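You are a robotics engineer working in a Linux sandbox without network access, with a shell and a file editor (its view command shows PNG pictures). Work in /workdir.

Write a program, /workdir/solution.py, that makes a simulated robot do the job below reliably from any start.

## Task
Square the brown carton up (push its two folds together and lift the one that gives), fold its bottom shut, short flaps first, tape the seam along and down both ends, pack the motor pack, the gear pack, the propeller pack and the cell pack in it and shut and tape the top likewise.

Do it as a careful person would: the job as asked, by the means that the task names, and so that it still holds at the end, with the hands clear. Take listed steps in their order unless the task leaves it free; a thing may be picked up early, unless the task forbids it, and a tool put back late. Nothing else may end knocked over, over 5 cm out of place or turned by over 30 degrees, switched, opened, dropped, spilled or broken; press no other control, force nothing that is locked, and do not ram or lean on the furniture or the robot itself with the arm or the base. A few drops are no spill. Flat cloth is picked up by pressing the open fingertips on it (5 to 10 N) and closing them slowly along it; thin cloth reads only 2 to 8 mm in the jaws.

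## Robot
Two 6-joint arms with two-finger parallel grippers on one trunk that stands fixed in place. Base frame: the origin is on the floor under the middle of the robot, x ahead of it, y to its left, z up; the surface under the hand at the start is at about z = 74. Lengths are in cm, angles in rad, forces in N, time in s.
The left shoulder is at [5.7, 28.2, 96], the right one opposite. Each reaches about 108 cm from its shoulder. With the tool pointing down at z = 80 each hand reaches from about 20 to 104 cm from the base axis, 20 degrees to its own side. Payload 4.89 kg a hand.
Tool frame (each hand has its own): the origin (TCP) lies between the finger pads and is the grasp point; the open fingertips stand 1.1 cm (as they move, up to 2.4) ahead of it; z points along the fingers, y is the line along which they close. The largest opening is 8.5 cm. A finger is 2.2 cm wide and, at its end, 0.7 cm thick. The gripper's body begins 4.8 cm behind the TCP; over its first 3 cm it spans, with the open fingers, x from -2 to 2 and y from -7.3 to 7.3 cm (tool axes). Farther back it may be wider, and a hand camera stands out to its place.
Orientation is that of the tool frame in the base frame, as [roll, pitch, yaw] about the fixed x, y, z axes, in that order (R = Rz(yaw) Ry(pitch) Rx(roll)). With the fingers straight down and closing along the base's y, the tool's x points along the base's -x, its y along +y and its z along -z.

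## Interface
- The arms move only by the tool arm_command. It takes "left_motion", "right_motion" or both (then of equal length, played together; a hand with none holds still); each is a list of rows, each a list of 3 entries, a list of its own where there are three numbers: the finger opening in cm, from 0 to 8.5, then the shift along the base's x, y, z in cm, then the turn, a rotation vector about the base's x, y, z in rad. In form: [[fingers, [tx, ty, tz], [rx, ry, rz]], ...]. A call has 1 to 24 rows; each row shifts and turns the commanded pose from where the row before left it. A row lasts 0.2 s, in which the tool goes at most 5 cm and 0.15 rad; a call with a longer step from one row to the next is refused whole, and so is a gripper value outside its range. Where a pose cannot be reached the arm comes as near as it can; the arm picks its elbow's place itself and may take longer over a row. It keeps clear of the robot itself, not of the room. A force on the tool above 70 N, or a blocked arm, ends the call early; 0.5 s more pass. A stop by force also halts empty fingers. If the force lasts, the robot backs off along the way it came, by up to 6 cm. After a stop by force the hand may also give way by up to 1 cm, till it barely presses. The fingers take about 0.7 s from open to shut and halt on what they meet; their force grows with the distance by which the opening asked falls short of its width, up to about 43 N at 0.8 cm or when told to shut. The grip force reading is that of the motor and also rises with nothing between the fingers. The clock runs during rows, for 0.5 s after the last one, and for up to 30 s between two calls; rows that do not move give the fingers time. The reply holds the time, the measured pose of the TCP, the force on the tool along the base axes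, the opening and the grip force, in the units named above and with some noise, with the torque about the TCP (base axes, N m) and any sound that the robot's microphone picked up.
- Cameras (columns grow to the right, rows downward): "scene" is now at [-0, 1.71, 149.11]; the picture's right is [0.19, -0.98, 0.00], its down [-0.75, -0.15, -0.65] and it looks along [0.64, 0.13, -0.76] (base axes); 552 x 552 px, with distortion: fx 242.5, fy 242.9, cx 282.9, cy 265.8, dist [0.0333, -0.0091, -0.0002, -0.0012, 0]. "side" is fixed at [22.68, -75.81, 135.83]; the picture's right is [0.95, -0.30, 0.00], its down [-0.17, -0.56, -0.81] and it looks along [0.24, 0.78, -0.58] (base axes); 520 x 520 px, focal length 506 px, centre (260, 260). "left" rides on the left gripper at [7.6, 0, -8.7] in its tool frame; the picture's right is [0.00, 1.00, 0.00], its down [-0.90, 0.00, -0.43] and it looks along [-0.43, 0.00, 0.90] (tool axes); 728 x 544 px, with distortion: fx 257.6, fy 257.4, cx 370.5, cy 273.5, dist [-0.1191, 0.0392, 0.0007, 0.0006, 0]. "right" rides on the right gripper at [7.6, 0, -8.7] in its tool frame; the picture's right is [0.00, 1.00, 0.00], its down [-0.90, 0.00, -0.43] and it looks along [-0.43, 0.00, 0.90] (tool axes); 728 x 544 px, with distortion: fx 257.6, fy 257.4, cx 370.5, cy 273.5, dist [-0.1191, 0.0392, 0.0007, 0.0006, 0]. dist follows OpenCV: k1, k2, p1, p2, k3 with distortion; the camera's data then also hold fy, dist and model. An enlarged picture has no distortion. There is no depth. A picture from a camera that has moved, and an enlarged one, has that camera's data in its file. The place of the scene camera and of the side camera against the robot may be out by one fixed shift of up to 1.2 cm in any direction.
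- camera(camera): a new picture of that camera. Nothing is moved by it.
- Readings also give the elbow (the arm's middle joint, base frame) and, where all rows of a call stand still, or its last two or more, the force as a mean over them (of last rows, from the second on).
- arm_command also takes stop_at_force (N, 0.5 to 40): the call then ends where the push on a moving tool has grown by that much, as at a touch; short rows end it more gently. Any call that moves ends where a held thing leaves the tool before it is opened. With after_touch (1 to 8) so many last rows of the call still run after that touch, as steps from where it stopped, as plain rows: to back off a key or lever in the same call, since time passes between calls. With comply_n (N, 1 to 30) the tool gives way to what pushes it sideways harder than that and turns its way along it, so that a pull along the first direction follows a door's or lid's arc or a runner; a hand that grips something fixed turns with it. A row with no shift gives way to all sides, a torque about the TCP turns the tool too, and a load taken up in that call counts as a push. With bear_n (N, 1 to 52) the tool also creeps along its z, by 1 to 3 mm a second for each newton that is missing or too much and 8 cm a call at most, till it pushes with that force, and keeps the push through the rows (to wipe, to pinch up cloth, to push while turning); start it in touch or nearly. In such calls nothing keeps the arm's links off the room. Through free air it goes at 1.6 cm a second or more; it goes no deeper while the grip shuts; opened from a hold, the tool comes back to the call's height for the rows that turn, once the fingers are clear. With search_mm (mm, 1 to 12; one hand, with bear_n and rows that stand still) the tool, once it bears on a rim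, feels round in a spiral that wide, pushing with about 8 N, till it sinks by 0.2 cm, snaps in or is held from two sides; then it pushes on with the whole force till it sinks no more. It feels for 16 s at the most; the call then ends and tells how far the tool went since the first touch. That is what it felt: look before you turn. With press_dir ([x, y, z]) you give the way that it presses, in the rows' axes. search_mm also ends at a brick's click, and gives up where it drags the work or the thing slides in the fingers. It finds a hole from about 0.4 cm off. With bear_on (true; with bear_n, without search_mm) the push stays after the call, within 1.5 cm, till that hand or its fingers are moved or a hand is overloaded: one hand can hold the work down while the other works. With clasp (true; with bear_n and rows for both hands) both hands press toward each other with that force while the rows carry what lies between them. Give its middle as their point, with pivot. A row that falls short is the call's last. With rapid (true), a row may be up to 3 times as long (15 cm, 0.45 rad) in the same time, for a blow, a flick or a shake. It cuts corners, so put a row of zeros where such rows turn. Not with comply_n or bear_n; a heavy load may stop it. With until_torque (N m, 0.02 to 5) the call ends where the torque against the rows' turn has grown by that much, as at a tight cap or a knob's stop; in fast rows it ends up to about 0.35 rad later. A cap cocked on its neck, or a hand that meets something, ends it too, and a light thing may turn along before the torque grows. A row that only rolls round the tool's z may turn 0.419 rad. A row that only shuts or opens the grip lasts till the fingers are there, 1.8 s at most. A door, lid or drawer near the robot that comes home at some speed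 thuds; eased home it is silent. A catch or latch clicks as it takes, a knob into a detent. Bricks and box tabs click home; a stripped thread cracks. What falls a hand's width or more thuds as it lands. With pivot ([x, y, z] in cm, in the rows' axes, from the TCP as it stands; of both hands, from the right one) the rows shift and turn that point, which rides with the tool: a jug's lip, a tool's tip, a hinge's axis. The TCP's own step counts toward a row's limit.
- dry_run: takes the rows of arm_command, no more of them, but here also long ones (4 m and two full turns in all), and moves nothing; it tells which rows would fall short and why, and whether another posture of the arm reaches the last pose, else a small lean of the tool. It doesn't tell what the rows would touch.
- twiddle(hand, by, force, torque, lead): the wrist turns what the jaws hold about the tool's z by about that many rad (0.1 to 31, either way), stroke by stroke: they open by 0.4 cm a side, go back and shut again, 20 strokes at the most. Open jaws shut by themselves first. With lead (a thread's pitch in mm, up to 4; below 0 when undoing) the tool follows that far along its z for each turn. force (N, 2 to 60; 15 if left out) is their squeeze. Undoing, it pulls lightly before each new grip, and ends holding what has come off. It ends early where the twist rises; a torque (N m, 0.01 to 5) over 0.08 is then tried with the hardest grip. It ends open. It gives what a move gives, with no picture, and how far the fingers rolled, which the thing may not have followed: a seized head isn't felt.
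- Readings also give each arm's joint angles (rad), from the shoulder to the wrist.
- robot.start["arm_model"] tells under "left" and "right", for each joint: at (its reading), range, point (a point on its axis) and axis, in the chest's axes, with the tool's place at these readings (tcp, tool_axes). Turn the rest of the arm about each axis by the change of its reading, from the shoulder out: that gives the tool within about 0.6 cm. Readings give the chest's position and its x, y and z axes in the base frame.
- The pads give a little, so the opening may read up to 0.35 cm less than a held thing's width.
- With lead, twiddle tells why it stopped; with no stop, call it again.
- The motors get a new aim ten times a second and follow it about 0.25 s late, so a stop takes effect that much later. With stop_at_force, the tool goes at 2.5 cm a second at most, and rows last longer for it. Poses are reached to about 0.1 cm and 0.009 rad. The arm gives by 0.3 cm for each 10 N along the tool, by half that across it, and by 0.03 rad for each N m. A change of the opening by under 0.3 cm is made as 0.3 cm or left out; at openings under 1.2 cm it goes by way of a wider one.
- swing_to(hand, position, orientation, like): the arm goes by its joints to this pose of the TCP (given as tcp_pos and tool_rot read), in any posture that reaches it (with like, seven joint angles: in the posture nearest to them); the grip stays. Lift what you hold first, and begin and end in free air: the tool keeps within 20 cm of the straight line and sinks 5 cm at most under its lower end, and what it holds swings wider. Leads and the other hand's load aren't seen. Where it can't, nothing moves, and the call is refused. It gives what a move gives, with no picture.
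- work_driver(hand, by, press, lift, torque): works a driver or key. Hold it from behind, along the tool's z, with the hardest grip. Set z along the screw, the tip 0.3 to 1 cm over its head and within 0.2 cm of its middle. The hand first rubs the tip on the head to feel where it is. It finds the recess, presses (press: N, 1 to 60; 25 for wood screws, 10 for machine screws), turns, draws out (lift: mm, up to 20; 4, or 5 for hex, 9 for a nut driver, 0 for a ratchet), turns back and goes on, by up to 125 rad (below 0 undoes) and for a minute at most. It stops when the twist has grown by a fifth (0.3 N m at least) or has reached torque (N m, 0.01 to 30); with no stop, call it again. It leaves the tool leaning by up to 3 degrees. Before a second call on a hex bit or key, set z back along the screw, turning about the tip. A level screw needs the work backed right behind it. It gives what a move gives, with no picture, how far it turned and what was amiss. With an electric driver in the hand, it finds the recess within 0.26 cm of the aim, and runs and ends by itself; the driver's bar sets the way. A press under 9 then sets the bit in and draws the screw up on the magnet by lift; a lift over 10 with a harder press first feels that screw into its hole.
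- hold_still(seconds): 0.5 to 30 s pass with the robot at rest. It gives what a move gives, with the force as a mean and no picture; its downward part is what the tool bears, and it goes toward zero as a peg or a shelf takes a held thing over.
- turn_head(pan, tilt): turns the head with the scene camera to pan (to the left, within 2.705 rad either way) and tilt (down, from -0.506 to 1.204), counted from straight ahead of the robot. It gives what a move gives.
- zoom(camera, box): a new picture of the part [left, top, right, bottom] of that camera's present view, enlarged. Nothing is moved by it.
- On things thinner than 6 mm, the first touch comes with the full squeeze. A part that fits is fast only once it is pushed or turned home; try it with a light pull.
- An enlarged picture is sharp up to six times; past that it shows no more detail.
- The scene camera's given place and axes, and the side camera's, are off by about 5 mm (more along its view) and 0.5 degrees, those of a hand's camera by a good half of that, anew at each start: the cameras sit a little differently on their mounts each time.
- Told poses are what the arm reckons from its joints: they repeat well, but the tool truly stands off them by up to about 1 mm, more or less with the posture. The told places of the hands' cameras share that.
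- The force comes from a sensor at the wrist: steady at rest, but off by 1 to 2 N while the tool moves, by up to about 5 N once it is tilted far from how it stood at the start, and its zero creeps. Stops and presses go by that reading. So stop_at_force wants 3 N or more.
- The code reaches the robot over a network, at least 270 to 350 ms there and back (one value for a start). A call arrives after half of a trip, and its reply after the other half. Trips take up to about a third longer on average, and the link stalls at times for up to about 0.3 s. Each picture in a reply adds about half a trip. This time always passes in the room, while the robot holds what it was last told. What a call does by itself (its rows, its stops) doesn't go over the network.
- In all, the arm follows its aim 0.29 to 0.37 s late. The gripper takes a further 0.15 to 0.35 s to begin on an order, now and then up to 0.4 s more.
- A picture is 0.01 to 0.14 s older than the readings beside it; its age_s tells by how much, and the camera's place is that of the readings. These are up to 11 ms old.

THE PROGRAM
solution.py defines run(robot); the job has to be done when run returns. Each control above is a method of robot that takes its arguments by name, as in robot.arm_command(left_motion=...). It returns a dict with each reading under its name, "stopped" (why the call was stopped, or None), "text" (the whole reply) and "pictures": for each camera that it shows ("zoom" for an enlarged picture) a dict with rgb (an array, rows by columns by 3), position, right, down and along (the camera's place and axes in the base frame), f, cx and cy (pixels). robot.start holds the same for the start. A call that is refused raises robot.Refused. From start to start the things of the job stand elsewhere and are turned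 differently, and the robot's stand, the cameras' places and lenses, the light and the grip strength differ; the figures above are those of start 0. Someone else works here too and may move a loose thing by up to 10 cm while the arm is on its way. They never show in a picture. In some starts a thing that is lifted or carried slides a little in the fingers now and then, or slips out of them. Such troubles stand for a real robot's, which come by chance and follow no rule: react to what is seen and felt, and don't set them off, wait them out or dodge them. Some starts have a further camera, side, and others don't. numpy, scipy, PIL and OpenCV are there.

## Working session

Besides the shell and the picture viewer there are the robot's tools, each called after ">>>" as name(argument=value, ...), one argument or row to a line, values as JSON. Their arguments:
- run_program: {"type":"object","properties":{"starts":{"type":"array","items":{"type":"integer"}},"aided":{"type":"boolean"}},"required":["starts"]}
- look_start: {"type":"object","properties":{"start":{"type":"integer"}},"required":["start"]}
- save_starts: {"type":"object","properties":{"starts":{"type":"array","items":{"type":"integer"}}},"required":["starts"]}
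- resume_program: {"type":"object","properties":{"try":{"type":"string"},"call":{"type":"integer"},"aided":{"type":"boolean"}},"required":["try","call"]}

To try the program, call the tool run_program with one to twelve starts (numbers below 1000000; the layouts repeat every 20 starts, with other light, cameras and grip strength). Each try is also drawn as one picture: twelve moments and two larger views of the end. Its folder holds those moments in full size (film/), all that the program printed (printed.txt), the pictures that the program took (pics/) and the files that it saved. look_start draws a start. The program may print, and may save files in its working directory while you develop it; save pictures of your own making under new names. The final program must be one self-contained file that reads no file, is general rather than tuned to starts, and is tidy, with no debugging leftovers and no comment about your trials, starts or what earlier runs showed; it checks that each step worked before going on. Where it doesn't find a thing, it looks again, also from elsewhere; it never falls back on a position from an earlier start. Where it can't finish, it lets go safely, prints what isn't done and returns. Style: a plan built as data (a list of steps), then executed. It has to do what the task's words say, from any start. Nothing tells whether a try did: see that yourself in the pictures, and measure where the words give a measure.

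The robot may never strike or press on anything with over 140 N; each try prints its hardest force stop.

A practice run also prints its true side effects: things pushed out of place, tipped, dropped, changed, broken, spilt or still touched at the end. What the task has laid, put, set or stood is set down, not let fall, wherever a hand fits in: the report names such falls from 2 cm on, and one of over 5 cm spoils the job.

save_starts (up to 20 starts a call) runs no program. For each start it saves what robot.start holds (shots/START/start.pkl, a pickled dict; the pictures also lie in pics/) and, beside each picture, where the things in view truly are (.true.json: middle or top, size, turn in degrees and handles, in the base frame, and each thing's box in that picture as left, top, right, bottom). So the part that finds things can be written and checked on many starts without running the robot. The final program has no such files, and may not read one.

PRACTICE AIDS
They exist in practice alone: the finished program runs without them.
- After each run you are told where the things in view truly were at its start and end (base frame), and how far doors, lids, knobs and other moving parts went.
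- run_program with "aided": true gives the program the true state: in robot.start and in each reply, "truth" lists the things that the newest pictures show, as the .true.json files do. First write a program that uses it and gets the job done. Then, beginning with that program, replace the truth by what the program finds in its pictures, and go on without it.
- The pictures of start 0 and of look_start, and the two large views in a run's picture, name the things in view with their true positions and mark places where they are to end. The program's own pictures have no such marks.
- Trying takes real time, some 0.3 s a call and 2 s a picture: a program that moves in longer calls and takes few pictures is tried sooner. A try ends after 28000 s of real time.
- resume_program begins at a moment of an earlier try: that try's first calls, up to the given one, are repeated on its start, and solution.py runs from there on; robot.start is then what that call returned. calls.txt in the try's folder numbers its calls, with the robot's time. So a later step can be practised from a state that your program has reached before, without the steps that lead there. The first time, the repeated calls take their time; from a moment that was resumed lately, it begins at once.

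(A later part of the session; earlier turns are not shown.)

```bash
cd /workdir && f=runs/074_start68/printed.txt; grep "room_at_best" $f | cut -c1-100; awk '/^#13 /{f=1} /^#16 /{if(f)exit} f' $f | cut -c1-130 | grep -v "snap F\|fallen\|STOP.*changed\|heard: rip\|search [a-z]" | head -60; awk '/^#19 /{f=1} /^#29 .*@524/{if(f)exit} f' $f | cut -c1-130 | grep  "^#\|carton\|SLIP\|passed"
```

```text
  search room_at_best_places [ 24.  -0. -15.] room 2.2 at 3
  search room_at_best_places [ 52. -20.  51.  27.   1. -20.] room 2.2 at 23
  search room_at_best_places [ 51. -22.  55.  26.   1. -18.] room 2.2 at 23
  search room_at_best_places [ 54. -22.  93.  32. -12.  33.  10.  31. -10.  33.   6.] room 2.9 at 18
#13 tape the bottom @83 214s
  84 217s slipping:2238 r11 l[1.4 -0.5 12.4] R[-0.8 -0.2 0.1]w3.24 heard: thud
  86 SLIP in travel hand at [ 64.99 -37.91 111.16]
Could not tape the bottom: what the right hand held has slipped out.
#10 have the tape gun at hand while holding the bottom @90 225s
  97 search_for tape gun [73.7 -21.2 -102.5] fit -0.00
  100 263s slipping:2243 r24 l[1.4 0.9 8.0] R[1.2 0.1 0.4]w0.00 STOP row 12 (right hand): the force on the tool change
  113 search_for tape gun [64.6 -40.0 -103.4] fit -0.05
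  117 see_thing tape gun [64.9 -41.4 -98.8] fit 0.19 err [0.2 0.2 0.3] 0 tilt 177/176
  122 331s slipping:2243 r5 l[1.3 0.6 7.3] R[-0.1 0.8 -0.1]w0.00 STOP row 5 (right hand): the held thing left the tool;
Could not have the tape gun at hand while holding the bottom: what the right hand held has slipped out.
#7 have the tape gun at hand for the bottom @126 338s
  134 search_for tape gun [67.6 -41.4 -105.0] fit -0.04 err [2.0 -0.9 0.2] -4 tilt 0/176
  139 see_thing tape gun [69.7 -40.9 -102.4] fit 0.19 err [0.2 0.1 0.3] 1 tilt 177/175
  153 see_thing tape gun [43.8 -59.4 48.8] fit 0.34 err [-0.1 -0.3 0.0] -1 tilt 0/0
#8 fold the bottom's short flaps @153 432s
  157 carton 1,0.5 moved [0.4 2.4 5.6] fit 0.28 err [-0.1 0.4 1.3] bbf=52 bw=90 fbf=52 lbf=87 lw=90 rbf=87 rw=90
  160 carton 1,0.5 moved [0.3 2.7 7.4] fit 0.26 err [-0.1 0.6 3.1] bbf=52 bw=90 fbf=52 lbf=87 lw=90 rbf=87 rw=90
  160 carton 1,0.5 moved [0.4 2.7 7.3] fit 0.26 err [-0.1 0.6 3.0] bbf=52 bw=90 fbf=52 lbf=87 lw=90 rbf=87 rw=90
  163 carton 1,0.5 moved [-0.1 -0.2 -0.8] fit 0.30 err [-0.2 0.5 2.3] bbf=52 bw=90 fbf=52 lbf=87 lw=90 rbf=87 rw=90
  170 513s slipping:2243 r1 L[0.5 -2.9 2.2]w8.51 r[0.8 2.6 5.0] STOP row 1 (left hand): the held thing left the tool; 
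#9 fold the bottom's long flaps @172 517s
  175 carton 1,1 moved [4.6 3.9 5.7] fit 0.35 err [0.1 -0.3 0.0] bbf=90 bw=91 fbf=56 ftf=10 lbf=90 lw=89 rbf=90 rw=89
  177 carton 1,1 moved [4.7 4.2 5.2] fit 0.25 err [0.3 0.1 -0.5] bbf=90 bw=91 fbf=56 ftf=10 lbf=90 lw=89 rbf=90 rw=89
  180 carton 1,1 moved [-0.0 -0.2 0.6] fit 0.29 err [0.3 -0.1 0.2] bbf=90 bw=91 fbf=56 ftf=10 lbf=90 lw=89 rbf=90 rw=89
#10 have the tape gun at hand while holding the bottom @189 557s
#11 see where the bottom's seam lies @189 557s
  191 carton 1,2 moved [0.7 0.8 0.2] fit 0.31 err [0.1 -0.0 -1.6] bbf=90 btf=5 bw=91 fbf=90 ftf=6 lbf=90 lw=89 rbf=90 rw=89
#12 take the tape gun for the bottom @191 557s
  193 see_thing tape gun [42.8 -59.4 45.6] fit 0.28 err [-0.6 -0.5 0.0] -4 tilt 0/0
  200 search_for tape gun [44.0 -59.1 50.0] fit 0.43
  205 grasp slide 0.2 turn -0.3 fit 0.57 err [-0.2 -0.0 0.0]
#13 tape the bottom @207 611s
  208 615s slipping:2243 r24 l[2.6 -0.5 7.4] R[-1.5 0.4 -2.0]w0.00 STOP row 12 (right hand): the held thing left the tool
Could not tape the bottom: what the right hand held has slipped out.
#10 have the tape gun at hand while holding the bottom @211 620s
  219 search_for tape gun [37.8 -24.4 -38.3] fit 0.00
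  222 661s slipping:2243 r24 l[1.7 -1.9 5.9] R[0.9 1.0 -0.4]w0.00 STOP row 10 (right hand): the force on the tool change
  234 search_for tape gun [51.1 -43.4 -37.9] fit -0.03
  237 see_thing tape gun [50.5 -42.3 -37.2] fit 0.37 err [-0.4 0.4 0.2] 1 tilt 179/176
  250 see_thing tape gun [45.4 -55.0 49.8] fit 0.34 err [-0.1 -0.3 0.0] -0 tilt 0/0
#11 see where the bottom's seam lies @250 750s
  252 carton 1,2 moved [0.5 -0.1 -2.5] fit 0.25 err [0.7 -0.4 -4.1] bbf=81 bw=91 fbf=84 ftf=7 lbf=89 lw=89 rbf=89 rw=89
  256 carton 1,2 moved [-0.3 0.3 3.0] fit 0.24 err [-0.1 -0.0 1.3] bbf=81 bw=91 fbf=84 ftf=7 lbf=89 lw=89 rbf=89 rw=89
#12 take the tape gun for the bottom @256 767s
  258 see_thing tape gun [44.4 -54.9 46.4] fit 0.29 err [-0.6 -0.4 0.0] -4 tilt 0/0
  263 grasp slide 1.0 turn -0.2 fit 0.47 err [-0.3 0.1 0.0]
  264 789s slipping:2243 r17 l[2.6 -1.5 5.2] R[-1.4 0.3 -2.3]w0.00 STOP row 16 (right hand): the held thing left the tool
Could not take the tape gun for the bottom: what the right hand held has slipped out.
#10 have the tape gun at hand while holding the bottom @267 794s
  274 search_for tape gun [42.0 -61.6 39.4] fit 0.41
#11 see where the bottom's seam lies @274 815s
  276 carton 1,2 moved [0.3 0.3 -0.9] fit 0.29 err [0.2 0.3 0.5] bbf=78 bw=91 fbf=82 ftf=7 lbf=89 lw=89 rbf=89 rw=89
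  278 carton 1,2 moved [0.3 0.2 -1.1] fit 0.30 err [0.2 0.2 0.3] bbf=78 bw=91 fbf=82 ftf=7 lbf=89 lw=89 rbf=89 rw=89
#12 take the tape gun for the bottom @278 827s
  280 see_thing tape gun [41.9 -62.9 41.8] fit 0.29 err [-0.4 -0.7 0.0] 3 tilt 0/0
  285 grasp slide 1.0 turn -0.9 fit 0.55 err [-0.2 0.0 -0.2]
#13 tape the bottom @287 851s
  290 grasp slide -0.1 turn 0.1 fit 0.56 err [-0.1 -0.1 -0.1]
  332 927s slipping:2243 r3 l[2.6 -1.1 12.5] R[-1.9 2.4 -7.2]w2.20 heard: snap
#19 set it down to pack @379 1039s
  382 carton 3,2 moved [-0.2 0.0 1.6] fit 0.63 err [-0.1 0.1 1.2] fbf=90 ftf=6 lbf=90 lw=89 rbf=90 rw=89
#20 have the motor pack at hand @389 1060s
#21 pack the motor pack @392 1069s
  403 SLIP in travel hand at [ 54.05 -18.61  96.79]
#20 have the motor pack at hand @406 1104s
#21 pack the motor pack @416 1140s
  426 carton 3,2 moved [-0.3 -0.2 -1.1] fit 0.37 err [-0.2 -0.1 -0.3] bw=91 fbf=90 ftf=6 lbf=90 lw=89 rbf=90 rw=89
#22 have the gear pack at hand @432 1175s
#23 pack the gear pack @434 1182s
  444 carton 3,2 moved [0.0 -0.1 -0.7] fit 0.38 err [-0.2 -0.2 -0.0] bbf=90 bw=91 fbf=90 ftf=5 lw=89 rbf=90 rw=89
#24 have the propeller pack at hand @450 1218s
#25 pack the propeller pack @453 1226s
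  464 carton 3,2 moved [-0.0 0.2 1.4] fit 0.39 err [-0.1 0.0 0.4] bbf=90 bw=91 fbf=90 ftf=5 lbf=90 lw=89 rbf=90 rw=89
#26 have the cell pack at hand @470 1262s
#27 pack the cell pack @472 1269s
  484 SLIP in travel hand at [ 66.49  -2.91 102.03]
#26 have the cell pack at hand @487 1305s
#27 pack the cell pack @496 1331s
  507 carton 3,2 moved [-0.1 -0.2 -1.1] fit 0.35 err [-0.3 -0.2 -0.7] bbf=90 bw=91 fbf=90 ftf=5 lbf=90 lw=89 rbf=90 rw=89
#28 have the tape gun at hand for the top @513 1373s
#29 fold the top's short flaps @513 1373s
  516 carton 3,2 moved [0.2 0.3 0.9] fit 0.33 err [-0.1 0.1 0.2] bbf=90 bw=91 fbf=90 ftf=4 lbf=90 lw=89 rbf=90 rw=89
  520 1388s slipping:2243 r17 L[1.4 -0.8 4.2]w8.51 R[-4.0 2.8 1.6]w0.00 STOP row 9 (right hand): the force on the tool passed 
Could not fold the top's short flaps: a move was stopped in row 9 (right hand): the force on the tool passed its limit at 91 N (th
```

```bash
cd /workdir && f=runs/074_start85/printed.txt; awk '/^#35 /{f=1} /^#36 /{if(f)exit} f' $f | cut -c1-150 | grep -v "snap F" | head -24; awk '/^#33 /{f=1} /^#34 /{if(f)exit} f' $f | cut -c1-150;  grep -n "^46[0-9] " runs/074_start85/calls.txt; f=runs/074_start50/printed.txt; awk '/^#34 /{f=1} /^#32 /{if(f)exit} f' $f | cut -c1-150 | grep -v "snap F" | head -12
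```

```text
#35 put the tape gun back after the top @460 1094s
  463 SLIP in travel hand at [ 46.43 -57.71 100.94]
  465 grasp slide 0.5 turn -1.5 fit 0.11 err [1.4 0.1 -8.9]
  466 1109s slipping:2243 r24 l[-2.3 -1.8 -0.3] R[-0.2 1.3 5.8]w5.80 STOP row 21 (right hand): the force on the tool passed
Could not put the tape gun back after the top: a move was stopped in row 21 (right hand): the force on the tool passed its limit at 106 N (the reading
  468 1111s slipping:2243 r7 l[-2.3 -2.1 -0.7] R[0.2 -0.2 -0.7]w3.60 STOP row 5 (right hand): the held thing left the tool;
#35 put the tape gun back after the top @469 1113s
  471 grasp slide -0.2 turn -5.7 fit 0.17 err [-3.8 -0.1 -13.2]
  472 1121s slipping:2243 r24 l[-2.3 -1.7 -0.3] R[-0.7 -1.5 -2.4]w0.00 STOP row 5 (right hand): the held thing left the tool; heard: thud
Could not put the tape gun back after the top: what the right hand held has slipped out.
#35 put the tape gun back after the top @475 1126s
  476 see_thing tape gun [47.8 -67.1 148.7] fit 0.01
  478 fallen tape gun views 1 reach 14 [48.6 -56.0 73.7] up [0.1 -0.0 1.0] fit 0.15
  483 fallen tape gun views 2 reach 4 [68.3 -41.6 74.0] up [0.0 -0.0 1.0] fit 0.30 err [-0.2 0.1 0.0] 0 tilt 0/0
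  483 search_for tape gun [68.2 -41.6 -177.5] fit 0.31 err [-0.3 0.1 0.0] 1 tilt 0/0
  487 see_thing tape gun [68.4 -41.5 -177.5] fit 0.54 err [-0.1 0.2 0.0] 1 tilt 0/0
  494 1190s slipping:2243 r24 l[-0.7 0.0 0.3] R[-0.3 0.6 0.7]w0.00 STOP row 11 (right hand): the held thing left the tool heard: thud
Could not put the tape gun back after the top: what the right hand held has slipped out.
#35 put the tape gun back after the top @497 1195s
  498 see_thing tape gun [60.2 -63.4 55.4] fit -0.12 err [13.3 -0.6 26.4] 23 tilt 150/174
  501 fallen tape gun views 1 reach 14 [45.2 -59.9 79.7] up [0.0 0.0 -1.0] fit 0.51 err [-0.0 0.1 0.2] -2 tilt 179/176
  506 fallen tape gun views 2 reach 4 [44.5 -59.5 79.3] up [0.1 -0.0 -1.0] fit 0.31 err [-0.1 0.1 0.3] -2 tilt 176/176
  506 search_for tape gun [43.4 -60.6 29.9] fit 0.04 err [-3.0 2.0 0.2] -1 tilt 0/176
  509 see_thing tape gun [44.0 -59.3 29.8] fit 0.38 err [-0.2 -0.1 0.3] -0 tilt 176/175
#33 take the tape gun for the top @409 992s
  412 see_thing tape gun [43.1 -60.4 -24.8] fit 0.42 err [-0.0 0.1 0.0] 0 tilt 0/0
  417 grasp slide 0.1 turn 0.3 fit 0.91 err [-0.1 0.0 0.0]
460:460 1093.7 s arm_command
461:461 1096.3 s arm_command
462:462 1098.1 s hold_still
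463:463 1099.7 s arm_command
464:464 1102.6 s arm_command
465:465 1103.0 s camera
466:466 1108.7 s arm_command
467:467 1109.1 s zoom
468:468 1111.0 s arm_command
469:469 1112.6 s arm_command
#34 tape the top @424 1050s
  427 grasp slide 1.5 turn -5.6 fit 0.28 err [0.3 -0.0 -1.6]
Could not tape the top: the gun does not sit in the fingers as it should.
#31 have the tape gun at hand while holding the top @429 1060s
  431 1069s slipping:2243 r4 l[-1.9 4.3 6.9] R[0.6 -0.8 1.2]w0.00 STOP row 4 (right hand): the held thing left the tool;
Could not have the tape gun at hand while holding the top: what the right hand held has slipped out.
#28 have the tape gun at hand for the top @435 1075s
  437 fallen tape gun views 1 reach 14 [55.8 -41.7 79.3] up [0.1 0.1 -1.0] fit 0.39
  442 fallen tape gun views 2 reach 4 [55.9 -41.4 79.3] up [0.1 0.0 -1.0] fit 0.48 err [0.1 -0.2 0.3] -0 tilt 177/176
  442 search_for tape gun [56.2 -41.8 -26.4] fit 0.02 err [2.0 2.6 0.2] 1 tilt 0/176
  search taping_grasp [  8.  -8. -39.] room -28.4 at 3
  446 see_thing tape gun [56.0 -39.9 -27.4] fit 0.19 err [-0.1 0.3 0.3] 1 tilt 177/175
```

```bash
cd /workdir && wc -l src/* && cat src/a_core.py
```

```text
   435 src/a_core.py
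   404 src/b_sight.py
   293 src/c_ways.py
   880 src/d_job.py
    71 src/e_plan.py
  2083 total
"""Square up a flat carton, tape its bottom shut, pack it, and tape its top shut.

Lengths are in cm and forces in N, in the robot's base frame. Angles are in degrees, those
of the joints in rad. A pose is a 4 x 4 matrix. A key is a hand's pose with its finger
opening. A leg gives keys to one hand or to both, which then pass them together.
"""
import math
from contextlib import suppress

import cv2
import numpy as np
from scipy.spatial.transform import Rotation

HANDS = ("left", "right")
X, Y, Z = np.eye(3)
TABLE, TABLE_SIZE = 74.0, (81, 142)


class Failure(Exception):
    """A step did not work."""


# ------------------------------------------------------------------ geometry

def sin(degrees):
    return math.sin(math.radians(degrees))


def cos(degrees):
    return math.cos(math.radians(degrees))


def vec(*values):
    return np.array(values, float)


def unit(v):
    return v / np.linalg.norm(v, axis=-1, keepdims=True)


def dot(a, b):
    return (a * b).sum(-1)


def cross(a, b):
    return a[..., [1, 2, 0]] * b[..., [2, 0, 1]] - a[..., [2, 0, 1]] * b[..., [1, 2, 0]]


def shift(x=0.0, y=0.0, z=0.0):
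    pose = np.eye(4)
    pose[:3, 3] = x, y, z
    return pose


def spin(axis, degrees):
    """The pose that is turned about "x", "y" or "z"."""
    i, j = {"x": (1, 2), "y": (2, 0), "z": (0, 1)}[axis]
    pose = np.eye(4)
    pose[i, i] = pose[j, j] = cos(degrees)
    pose[j, i], pose[i, j] = sin(degrees), -sin(degrees)
    return pose


def place(x, y, yaw):
    """A level pose on the table."""
    return shift(x, y, TABLE) @ spin("z", yaw)


def yaw_of(pose):
    return math.degrees(math.atan2(pose[1, 0], pose[0, 0]))


def spot_of(pose):
    return vec(pose[0, 3], pose[1, 3], yaw_of(pose))


def carried(pose, points):
    return points @ pose[:3, :3].T + pose[:3, 3]


def difference(start, end):
    """The shift and the rotation vector that lead from one pose to another."""
    return end[:3, 3] - start[:3, 3], Rotation.from_matrix(end[:3, :3] @ start[:3, :3].T).as_rotvec()


def moved(pose, by, turn):
    result = shift(*(pose[:3, 3] + by))
    result[:3, :3] = Rotation.from_rotvec(turn).as_matrix() @ pose[:3, :3]
    return result


def apart(pose, other, radius):
    """How far points at that radius move between two poses."""
    by, turn = difference(pose, other)
    return np.linalg.norm(by) + radius * np.linalg.norm(turn)


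def about(point, turn):
    """The same turn, about that point."""
    return shift(*point) @ turn @ shift(*-np.asarray(point))


def raised(key, height):
    return shift(z=height) @ key[0], key[1]


def backed(key, distance):
    return key[0] @ shift(z=-distance), key[1]


def finger_reach(opening):
    """How far the fingertips stand ahead of the TCP."""
    return math.sqrt(5.7 ** 2 - (opening / 2 - 0.5) ** 2) - 3.28


def leaning(bearing, lean):
    """Fingers down, with the camera toward the bearing and the hand leaning that way."""
    return spin("z", bearing) @ spin("y", lean) @ spin("x", 180)


def touching(frame, point, attitude, opening, x=0.0, y=0.0):
    """The key that puts the spot (x, y) of the fingertips on a point given in the frame."""
    return frame @ shift(*point) @ attitude @ shift(-x, -y, -finger_reach(opening)), opening


# ------------------------------------------------------------------ the arms' model

SIDE = {"left": -1, "right": 1}
UPPER_ARM, FOREARM, OFFSET, WRIST, TOOL = 42.5, 39.2, 13.4, 10.0, 24.2
JOINT_LOW = vec(-2.9, -0.7, 0.25, -1.05, 0.3, -2.95)
JOINT_HIGH = vec(2.9, 1.9, 2.75, 4.6, 2.84, 2.95)


def shoulder(hand):
    return vec(6, -42 * SIDE[hand], 96)


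def arm_plane(hand, pan):
    """The level direction in which the arm points, and the one to which its links stand off."""
    ahead = np.stack([np.cos(pan), np.sin(pan), 0 * pan], -1)
    return ahead, SIDE[hand] * cross(Z, ahead)


def joints_for(hand, poses):
    """Joint angles for tool poses; the elbow's angle goes below zero out of reach."""
    side, x, z = SIDE[hand], poses[:, :3, 0], poses[:, :3, 2]
    wrist = poses[:, :3, 3] - TOOL * z - shoulder(hand)
    pan = np.arctan2(wrist[:, 1], wrist[:, 0])
    pan -= side * np.arcsin(np.minimum(1, OFFSET / np.hypot(wrist[:, 0], wrist[:, 1])))
    ahead, aside = arm_plane(hand, pan)
    link = unit(side * cross(z, aside))
    out, up = dot(wrist - WRIST * link, ahead), (wrist - WRIST * link)[:, 2]
    stretch = (out ** 2 + up ** 2 - UPPER_ARM ** 2 - FOREARM ** 2) / (2 * UPPER_ARM * FOREARM)
    elbow = np.arccos(np.clip(stretch, -1, 1)) - np.maximum(0, stretch - 1)
    lift = np.arctan2(out, up) - np.arctan2(FOREARM * np.sin(elbow), UPPER_ARM + FOREARM * np.cos(elbow))
    pitch = (lift + elbow + np.arctan2(link[:, 2], dot(link, ahead)) + 1.34) % (2 * np.pi) - 1.34
    roll = side * np.arctan2(dot(cross(-link, x), z), dot(-link, x))
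    return np.stack([side * pan, lift, elbow, pitch, np.arccos(np.clip(dot(z, aside), -1, 1)), roll], -1)


def skeleton(hand, joints):
    """The tool poses at these joint angles, and the arm's links as (from, to, radius, balls)."""
    side = SIDE[hand]
    pan, lift, elbow, pitch, bend, roll = joints.T[:, :, None]
    ahead, aside = arm_plane(hand, side * pan[:, 0])
    base = shoulder(hand) + 0 * ahead
    middle = base + UPPER_ARM * (ahead * np.sin(lift) + Z * np.cos(lift))
    end = middle + FOREARM * (ahead * np.sin(lift + elbow) + Z * np.cos(lift + elbow))
    link = ahead * np.cos(pitch - lift - elbow) + Z * np.sin(pitch - lift - elbow)
    wrist = end + OFFSET * aside + WRIST * link
    z = aside * np.cos(bend) + side * cross(aside, link) * np.sin(bend)
    x = -link * np.cos(roll) - side * cross(z, link) * np.sin(roll)
    poses = np.tile(np.eye(4), (len(joints), 1, 1))
    poses[:, :3] = np.stack([x, cross(z, x), z, wrist + TOOL * z], -1)
    links = [(base - 12 * Z, base + 2 * Z, 8.0, 3),
             (base + 14 * aside, middle + 14 * aside, 6.0, 8),
             (middle + 2 * aside, end + aside, 4.5, 8),
             (end - aside, end + OFFSET * aside, 4.5, 3),
             (wrist - 5 * link, wrist, 4.5, 2),
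             (wrist + 4 * z, wrist + 15.5 * z, 4.2, 4)]
    return poses, links


UPPER_BALLS = 11
WRIST_BALLS = 19
SHYNESS = np.repeat([3.6, 1.2, 1.6, 1.0], [11, 8, 3, 2])    # how far the robot keeps its other parts off these balls
HAND_BALLS = np.array([[8.3, 0, -9.8, 2.3], [-3.4, 0, -10, 2.3], [0, 5.2, -8.5, 1.8], [0, -5.2, -8.5, 1.8],
                       [0, 1.3, -4, 1.5], [0, -1.3, -4, 1.5], [0, 0.3, 0.3, 1.1], [0, -0.3, 0.3, 1.1]])
FINGER_SIGNS = vec(0, 0, 0, 0, 1, -1, 1, -1)
NO_LOAD = np.zeros((0, 4))


def balls_of(hand, joints, openings, load):
    """Centres and radii of balls that cover the arm, its hand and what the hand holds."""
    poses, links = skeleton(hand, joints)
    centres = [a[:, None] + (b - a)[:, None] * np.linspace(0, 1, n)[:, None] for a, b, _, n in links]
    radii = [np.full(n, radius) for _, _, radius, n in links]
    local = np.tile(np.vstack([HAND_BALLS, load])[:, :3], (len(joints), 1, 1))
    local[:, :len(HAND_BALLS), 1] += np.outer(openings / 2, FINGER_SIGNS)
    centres.append(local @ poses[:, :3, :3].transpose(0, 2, 1) + poses[:, None, :3, 3])
    return np.concatenate(centres, 1), np.concatenate(radii + [HAND_BALLS[:, 3], load[:, 3]])


def gaps(centres, radii, other_centres, other_radii):
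    """For each moment, the least gap between two sets of balls."""
    square = (dot(centres, centres)[:, :, None] + dot(other_centres, other_centres)[:, None]
              - 2 * centres @ other_centres.transpose(0, 2, 1))
    return (np.sqrt(np.abs(square)) - radii[:, None] - other_radii).min((1, 2))


# ------------------------------------------------------------------ room to move

def solid(frame, faces):
    """A convex body, from its faces (outward normal, a point on it) in a frame."""
    normals = unit(np.array([normal for normal, _ in faces], float)) @ frame[:3, :3].T
    return normals, dot(normals, carried(frame, np.array([point for _, point in faces], float)))


def block(frame, length, width, height, depth=100):
    return solid(frame, [(s * axis, s * axis * size / 2) for s in (1, -1) for axis, size in ((X, length), (Y, width))]
                 + [(Z, Z * height), (-Z, -Z * depth)])


def container(frame, length, width, height, point):
    """Its walls for a point that lies between them, else its whole bulk."""
    if distance_to([block(frame, length, width, 100)], point) > 0:
        return [block(frame, length, width, height)]
    return [solid(frame, [(-s * axis, s * axis * (size / 2 - 0.5)), (Z, Z * height)])
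            for s in (1, -1) for axis, size in ((X, length), (Y, width))]


def distance_to(bodies, points):
    return np.min([(points @ normals.T - offsets).max(-1) for normals, offsets in bodies], 0)


ROBOT_BODY = [block(shift(0, 0, 0), 34, 130, 80), block(shift(-4, 0, 0), 20, 16, 160)]


def clearance(joints, openings, loads, bodies, hands=HANDS):
    """For each kind of limit and each moment, the arms' room; a rad of a joint counts as 20 cm."""
    room, shy = [], {}
    for hand in HANDS:
        centres, radii = balls_of(hand, joints[hand], openings[hand], loads[hand])
        shy[hand] = centres, radii + np.pad(SHYNESS, (0, len(radii) - len(SHYNESS)))
        if hand in hands:
            lower, radii = centres[:, WRIST_BALLS:], radii[WRIST_BALLS:]
            room += [20 * np.minimum(joints[hand] - JOINT_LOW, JOINT_HIGH - joints[hand]).min(1),
                     gaps(lower, radii, centres[:, :UPPER_BALLS], shy[hand][1][:UPPER_BALLS]),
                     (distance_to(bodies + ROBOT_BODY, lower) - radii).min(1),
                     (lower[:, radii > 1.2, 2] - radii[radii > 1.2] - TABLE).min(1) + 1.5]
    room.append(gaps(*shy["left"], *shy["right"]))
    return np.array(room)


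def moments(legs, keys):
    """Both hands' keys at each key of the legs; a hand without keys stays where it is."""
    keys, track = dict(keys), {hand: [] for hand in HANDS}
    for leg in legs:
        for i in range(max(map(len, leg.values()))):
            keys.update({hand: way[min(i, len(way) - 1)] for hand, way in leg.items()})
            for hand in HANDS:
                track[hand].append(keys[hand])
    return track


def room_along(legs, keys, bodies, loads=None):
    """The room along legs that begin from the keys, as one number for each kind of limit."""
    track = moments(legs, keys)
    joints = {hand: joints_for(hand, np.array([pose for pose, _ in track[hand]])) for hand in HANDS}
    openings = {hand: np.array([opening for _, opening in track[hand]], float) for hand in HANDS}
    loads = {hand: (loads or {}).get(hand, NO_LOAD) for hand in HANDS}
    return clearance(joints, openings, loads, bodies, [hand for hand in HANDS if any(hand in leg for leg in legs)]).min(1)


def merit(room):
    """Scarce room weighs heavily, plenty of it hardly counts."""
    return -np.log(np.exp(-np.maximum(room, -50) / 1.5).sum() + 0.02) * 1.5


def search(room_of, usual, spread, rounds=8, batch=40):
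    """Settings near the usual ones that leave the most room, and the least room they leave."""
    rng = np.random.default_rng(0)
    usual, spread = np.array(usual, float), np.array(spread, float)
    tried, middle, width = [], usual, spread
    for _ in range(rounds):
        for settings in [middle, *(middle + width * rng.normal(size=(batch, len(usual))))]:
            settings = np.clip(settings, usual - 2 * spread, usual + 2 * spread)
            room = room_of(*settings)
            tried.append((merit(room) - 0.1 * (((settings - usual) / spread) ** 2).sum(), room.min(), settings))
        tried.sort(key=lambda entry: -entry[0])
        best = np.array([settings for _, _, settings in tried[:8]])
        middle, width = best.mean(0), best.std(0) * 1.2 + 0.04 * spread
    return tried[0][2], tried[0][1]


# ------------------------------------------------------------------ moving

class Arms:
    """Moves the hands through keys and keeps the newest readings."""

    def __init__(self, robot):
        self.robot, self.reading, self.sounds = robot, robot.start, []
        self.keys = {hand: (self.pose(hand), min(8.5, max(0.0, self.width(hand)))) for hand in HANDS}
        self.loads = {hand: NO_LOAD for hand in HANDS}

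    def pose(self, hand):
        pose = shift(*self.reading[hand + "_tcp_pos"])
        pose[:3, :3] = Rotation.from_euler("xyz", self.reading[hand + "_tool_rot"]).as_matrix()
        return pose

    def width(self, hand):
        return self.reading[hand + "_gripper_width"]

    def force(self, hand):
        return np.array(self.reading[hand + "_wrist_force"], float)

    def holds(self, hand):
        return len(self.loads[hand]) > 0

    def take(self, reading):
        self.reading = reading
        for line in reading["text"].splitlines():
            if line.startswith("heard:"):
                self.sounds += line[6:].replace(",", " ").split()

    def resume_from_reading(self, hands):
        for hand in hands:
            self.keys[hand] = self.pose(hand), self.keys[hand][1]

    def rows_for(self, leg, step, turn):
        """The leg cut into keys that lie at most a step and a turn apart."""
        rows, last = {hand: [] for hand in leg}, {hand: self.keys[hand] for hand in leg}
        for i in range(max(map(len, leg.values()))):
            goal = {hand: way[min(i, len(way) - 1)] for hand, way in leg.items()}
            ways = {hand: difference(last[hand][0], goal[hand][0]) for hand in leg}
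            count = max(1, *(math.ceil(max(np.linalg.norm(by) / step, np.linalg.norm(twist) / turn) - 1e-6)
                             for by, twist in ways.values()))
            for hand, (by, twist) in ways.items():
                rows[hand] += [(moved(last[hand][0], by * k / count, twist * k / count), goal[hand][1])
                               for k in range(1, count + 1)]
            last = goal
        return rows

    def follow(self, leg, step=3.0, turn=0.12, **options):
        """Plays a leg in straight lines. Tells whether it was stopped by a touch that was asked for."""
        rows = self.rows_for(leg, step, turn)
        done, total, repeated = 0, len(rows[next(iter(leg))]), []
        while done < total:
            motions = {}
            for hand in leg:
                motions[hand + "_motion"] = motion = []
                for key in rows[hand][done:done + 24]:
                    by, twist = difference(self.keys[hand][0], key[0])
                    by, twist = by / max(1, np.linalg.norm(by) / 4.99), twist / max(1, np.linalg.norm(twist) / 0.149)
                    motion.append([float(key[1]), by.tolist(), twist.tolist()])
                    self.keys[hand] = moved(self.keys[hand][0], by, twist), key[1]
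            self.take(self.robot.arm_command(**motions, **options))
            stopped = self.reading["stopped"]
            if stopped:
                self.resume_from_reading(HANDS)
            for hand in leg:
                if self.holds(hand) and self.width(hand) < self.keys[hand][1] + 0.15:
                    self.loads[hand] = NO_LOAD
                    raise Failure(f"what the {hand} hand held has slipped out")
            if not stopped:
                done += 24
            elif "left the tool" in stopped:
                row = done + int(stopped.split()[3]) - 1
                done = row + (repeated.count(row) > 1)
                repeated.append(row)
            elif "stop_at_force" in options:
                return True
            else:
                raise Failure("a move was " + stopped)
        for hand in leg:
            by, twist = difference(self.keys[hand][0], self.pose(hand))
            if np.linalg.norm(by) > 2.0 or np.linalg.norm(twist) > 0.15:
                self.resume_from_reading(leg)
                raise Failure(f"the {hand} hand fell short of its way")
        return False

    def grip(self, hand, opening):
        self.follow({hand: [(self.keys[hand][0], opening)]})

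    def release(self, hand, opening):
        self.loads[hand] = NO_LOAD
        self.grip(hand, opening)

    def press(self, hand, force, unloaded):
        """Lowers or lifts a hand till it bears down with about this force."""
        for _ in range(6):
            missing = force - (self.force(hand) - unloaded)[2]
            if abs(missing) < 1.2:
                return
            self.follow({hand: [raised(self.keys[hand], -np.clip(missing / 30, -0.3, 0.3))]})
        if missing > 0.65 * force:
            raise Failure(f"the {hand} hand found nothing to press on")

    def room_on(self, stops, openings, bodies, hands):
        """The joint angles along straight ways from stop to stop, and the room at each of them."""
        counts = [int(max(np.abs(stops[hand][i + 1] - stops[hand][i]).max() for hand in HANDS) / 0.06) + 1
                  for i in range(len(stops["left"]) - 1)]
        joints = {hand: np.vstack([np.linspace(a, b, n + 1)[1:] for a, b, n in zip(stops[hand], stops[hand][1:], counts)])
                  for hand in HANDS}
        openings = {hand: np.full(sum(counts), openings[hand]) for hand in HANDS}
        return joints, clearance(joints, openings, self.loads, bodies, hands).min(0)

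    def travel(self, goals, bodies, step=4.5, turn=0.14):
        """Takes hands through free air to their goal keys, by a detour where one is needed."""
        rng = np.random.default_rng(1)
        ends = {hand: joints_for(hand, np.array([self.keys[hand][0], goals.get(hand, self.keys[hand])[0]]))
                for hand in HANDS}
        openings = {hand: goals.get(hand, self.keys[hand])[1] for hand in HANDS}
        at_ends = clearance(ends, {hand: np.full(2, openings[hand]) for hand in HANDS}, self.loads, bodies, goals).min(0)
        best = None
        for attempt in range(600):
            stops = {hand: list(ends[hand]) for hand in HANDS}
            for share in () if attempt == 0 else (0.5,) if attempt < 120 else (0.2, 0.8):
                for hand in HANDS:
                    via = ends[hand][0] + (ends[hand][1] - ends[hand][0]) * (share + rng.uniform(-0.2, 0.2))
                    detour = rng.normal([0, -0.15, 0, 0, 0, 0], 0.2) * rng.uniform(0.2, 1 + attempt / 300)
                    stops[hand].insert(-1, via + detour * (hand in goals))
            joints, room = self.room_on(stops, openings, bodies, goals)
            gone = np.arange(len(room))
            wanted = np.minimum(3.0, np.minimum(at_ends[0] + 0.25 * gone, at_ends[1] + 0.25 * gone[::-1]) - 0.3)
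            cost = len(room) + 40 * max(0, (wanted - room).max())
            if (room > np.minimum(wanted, 0.7)).all() and (best is None or cost < best[0]):
                best = cost, joints, cost == len(room)
            if best and (attempt == 0 and best[2] or attempt in (119, 299)):
                break
        if best is None:
            raise Failure("no free way for the arms")
        self.follow({hand: [(pose, openings[hand]) for pose in skeleton(hand, best[1][hand])[0]] for hand in goals},
                    step, turn)
        self.resume_from_reading(goals)
```

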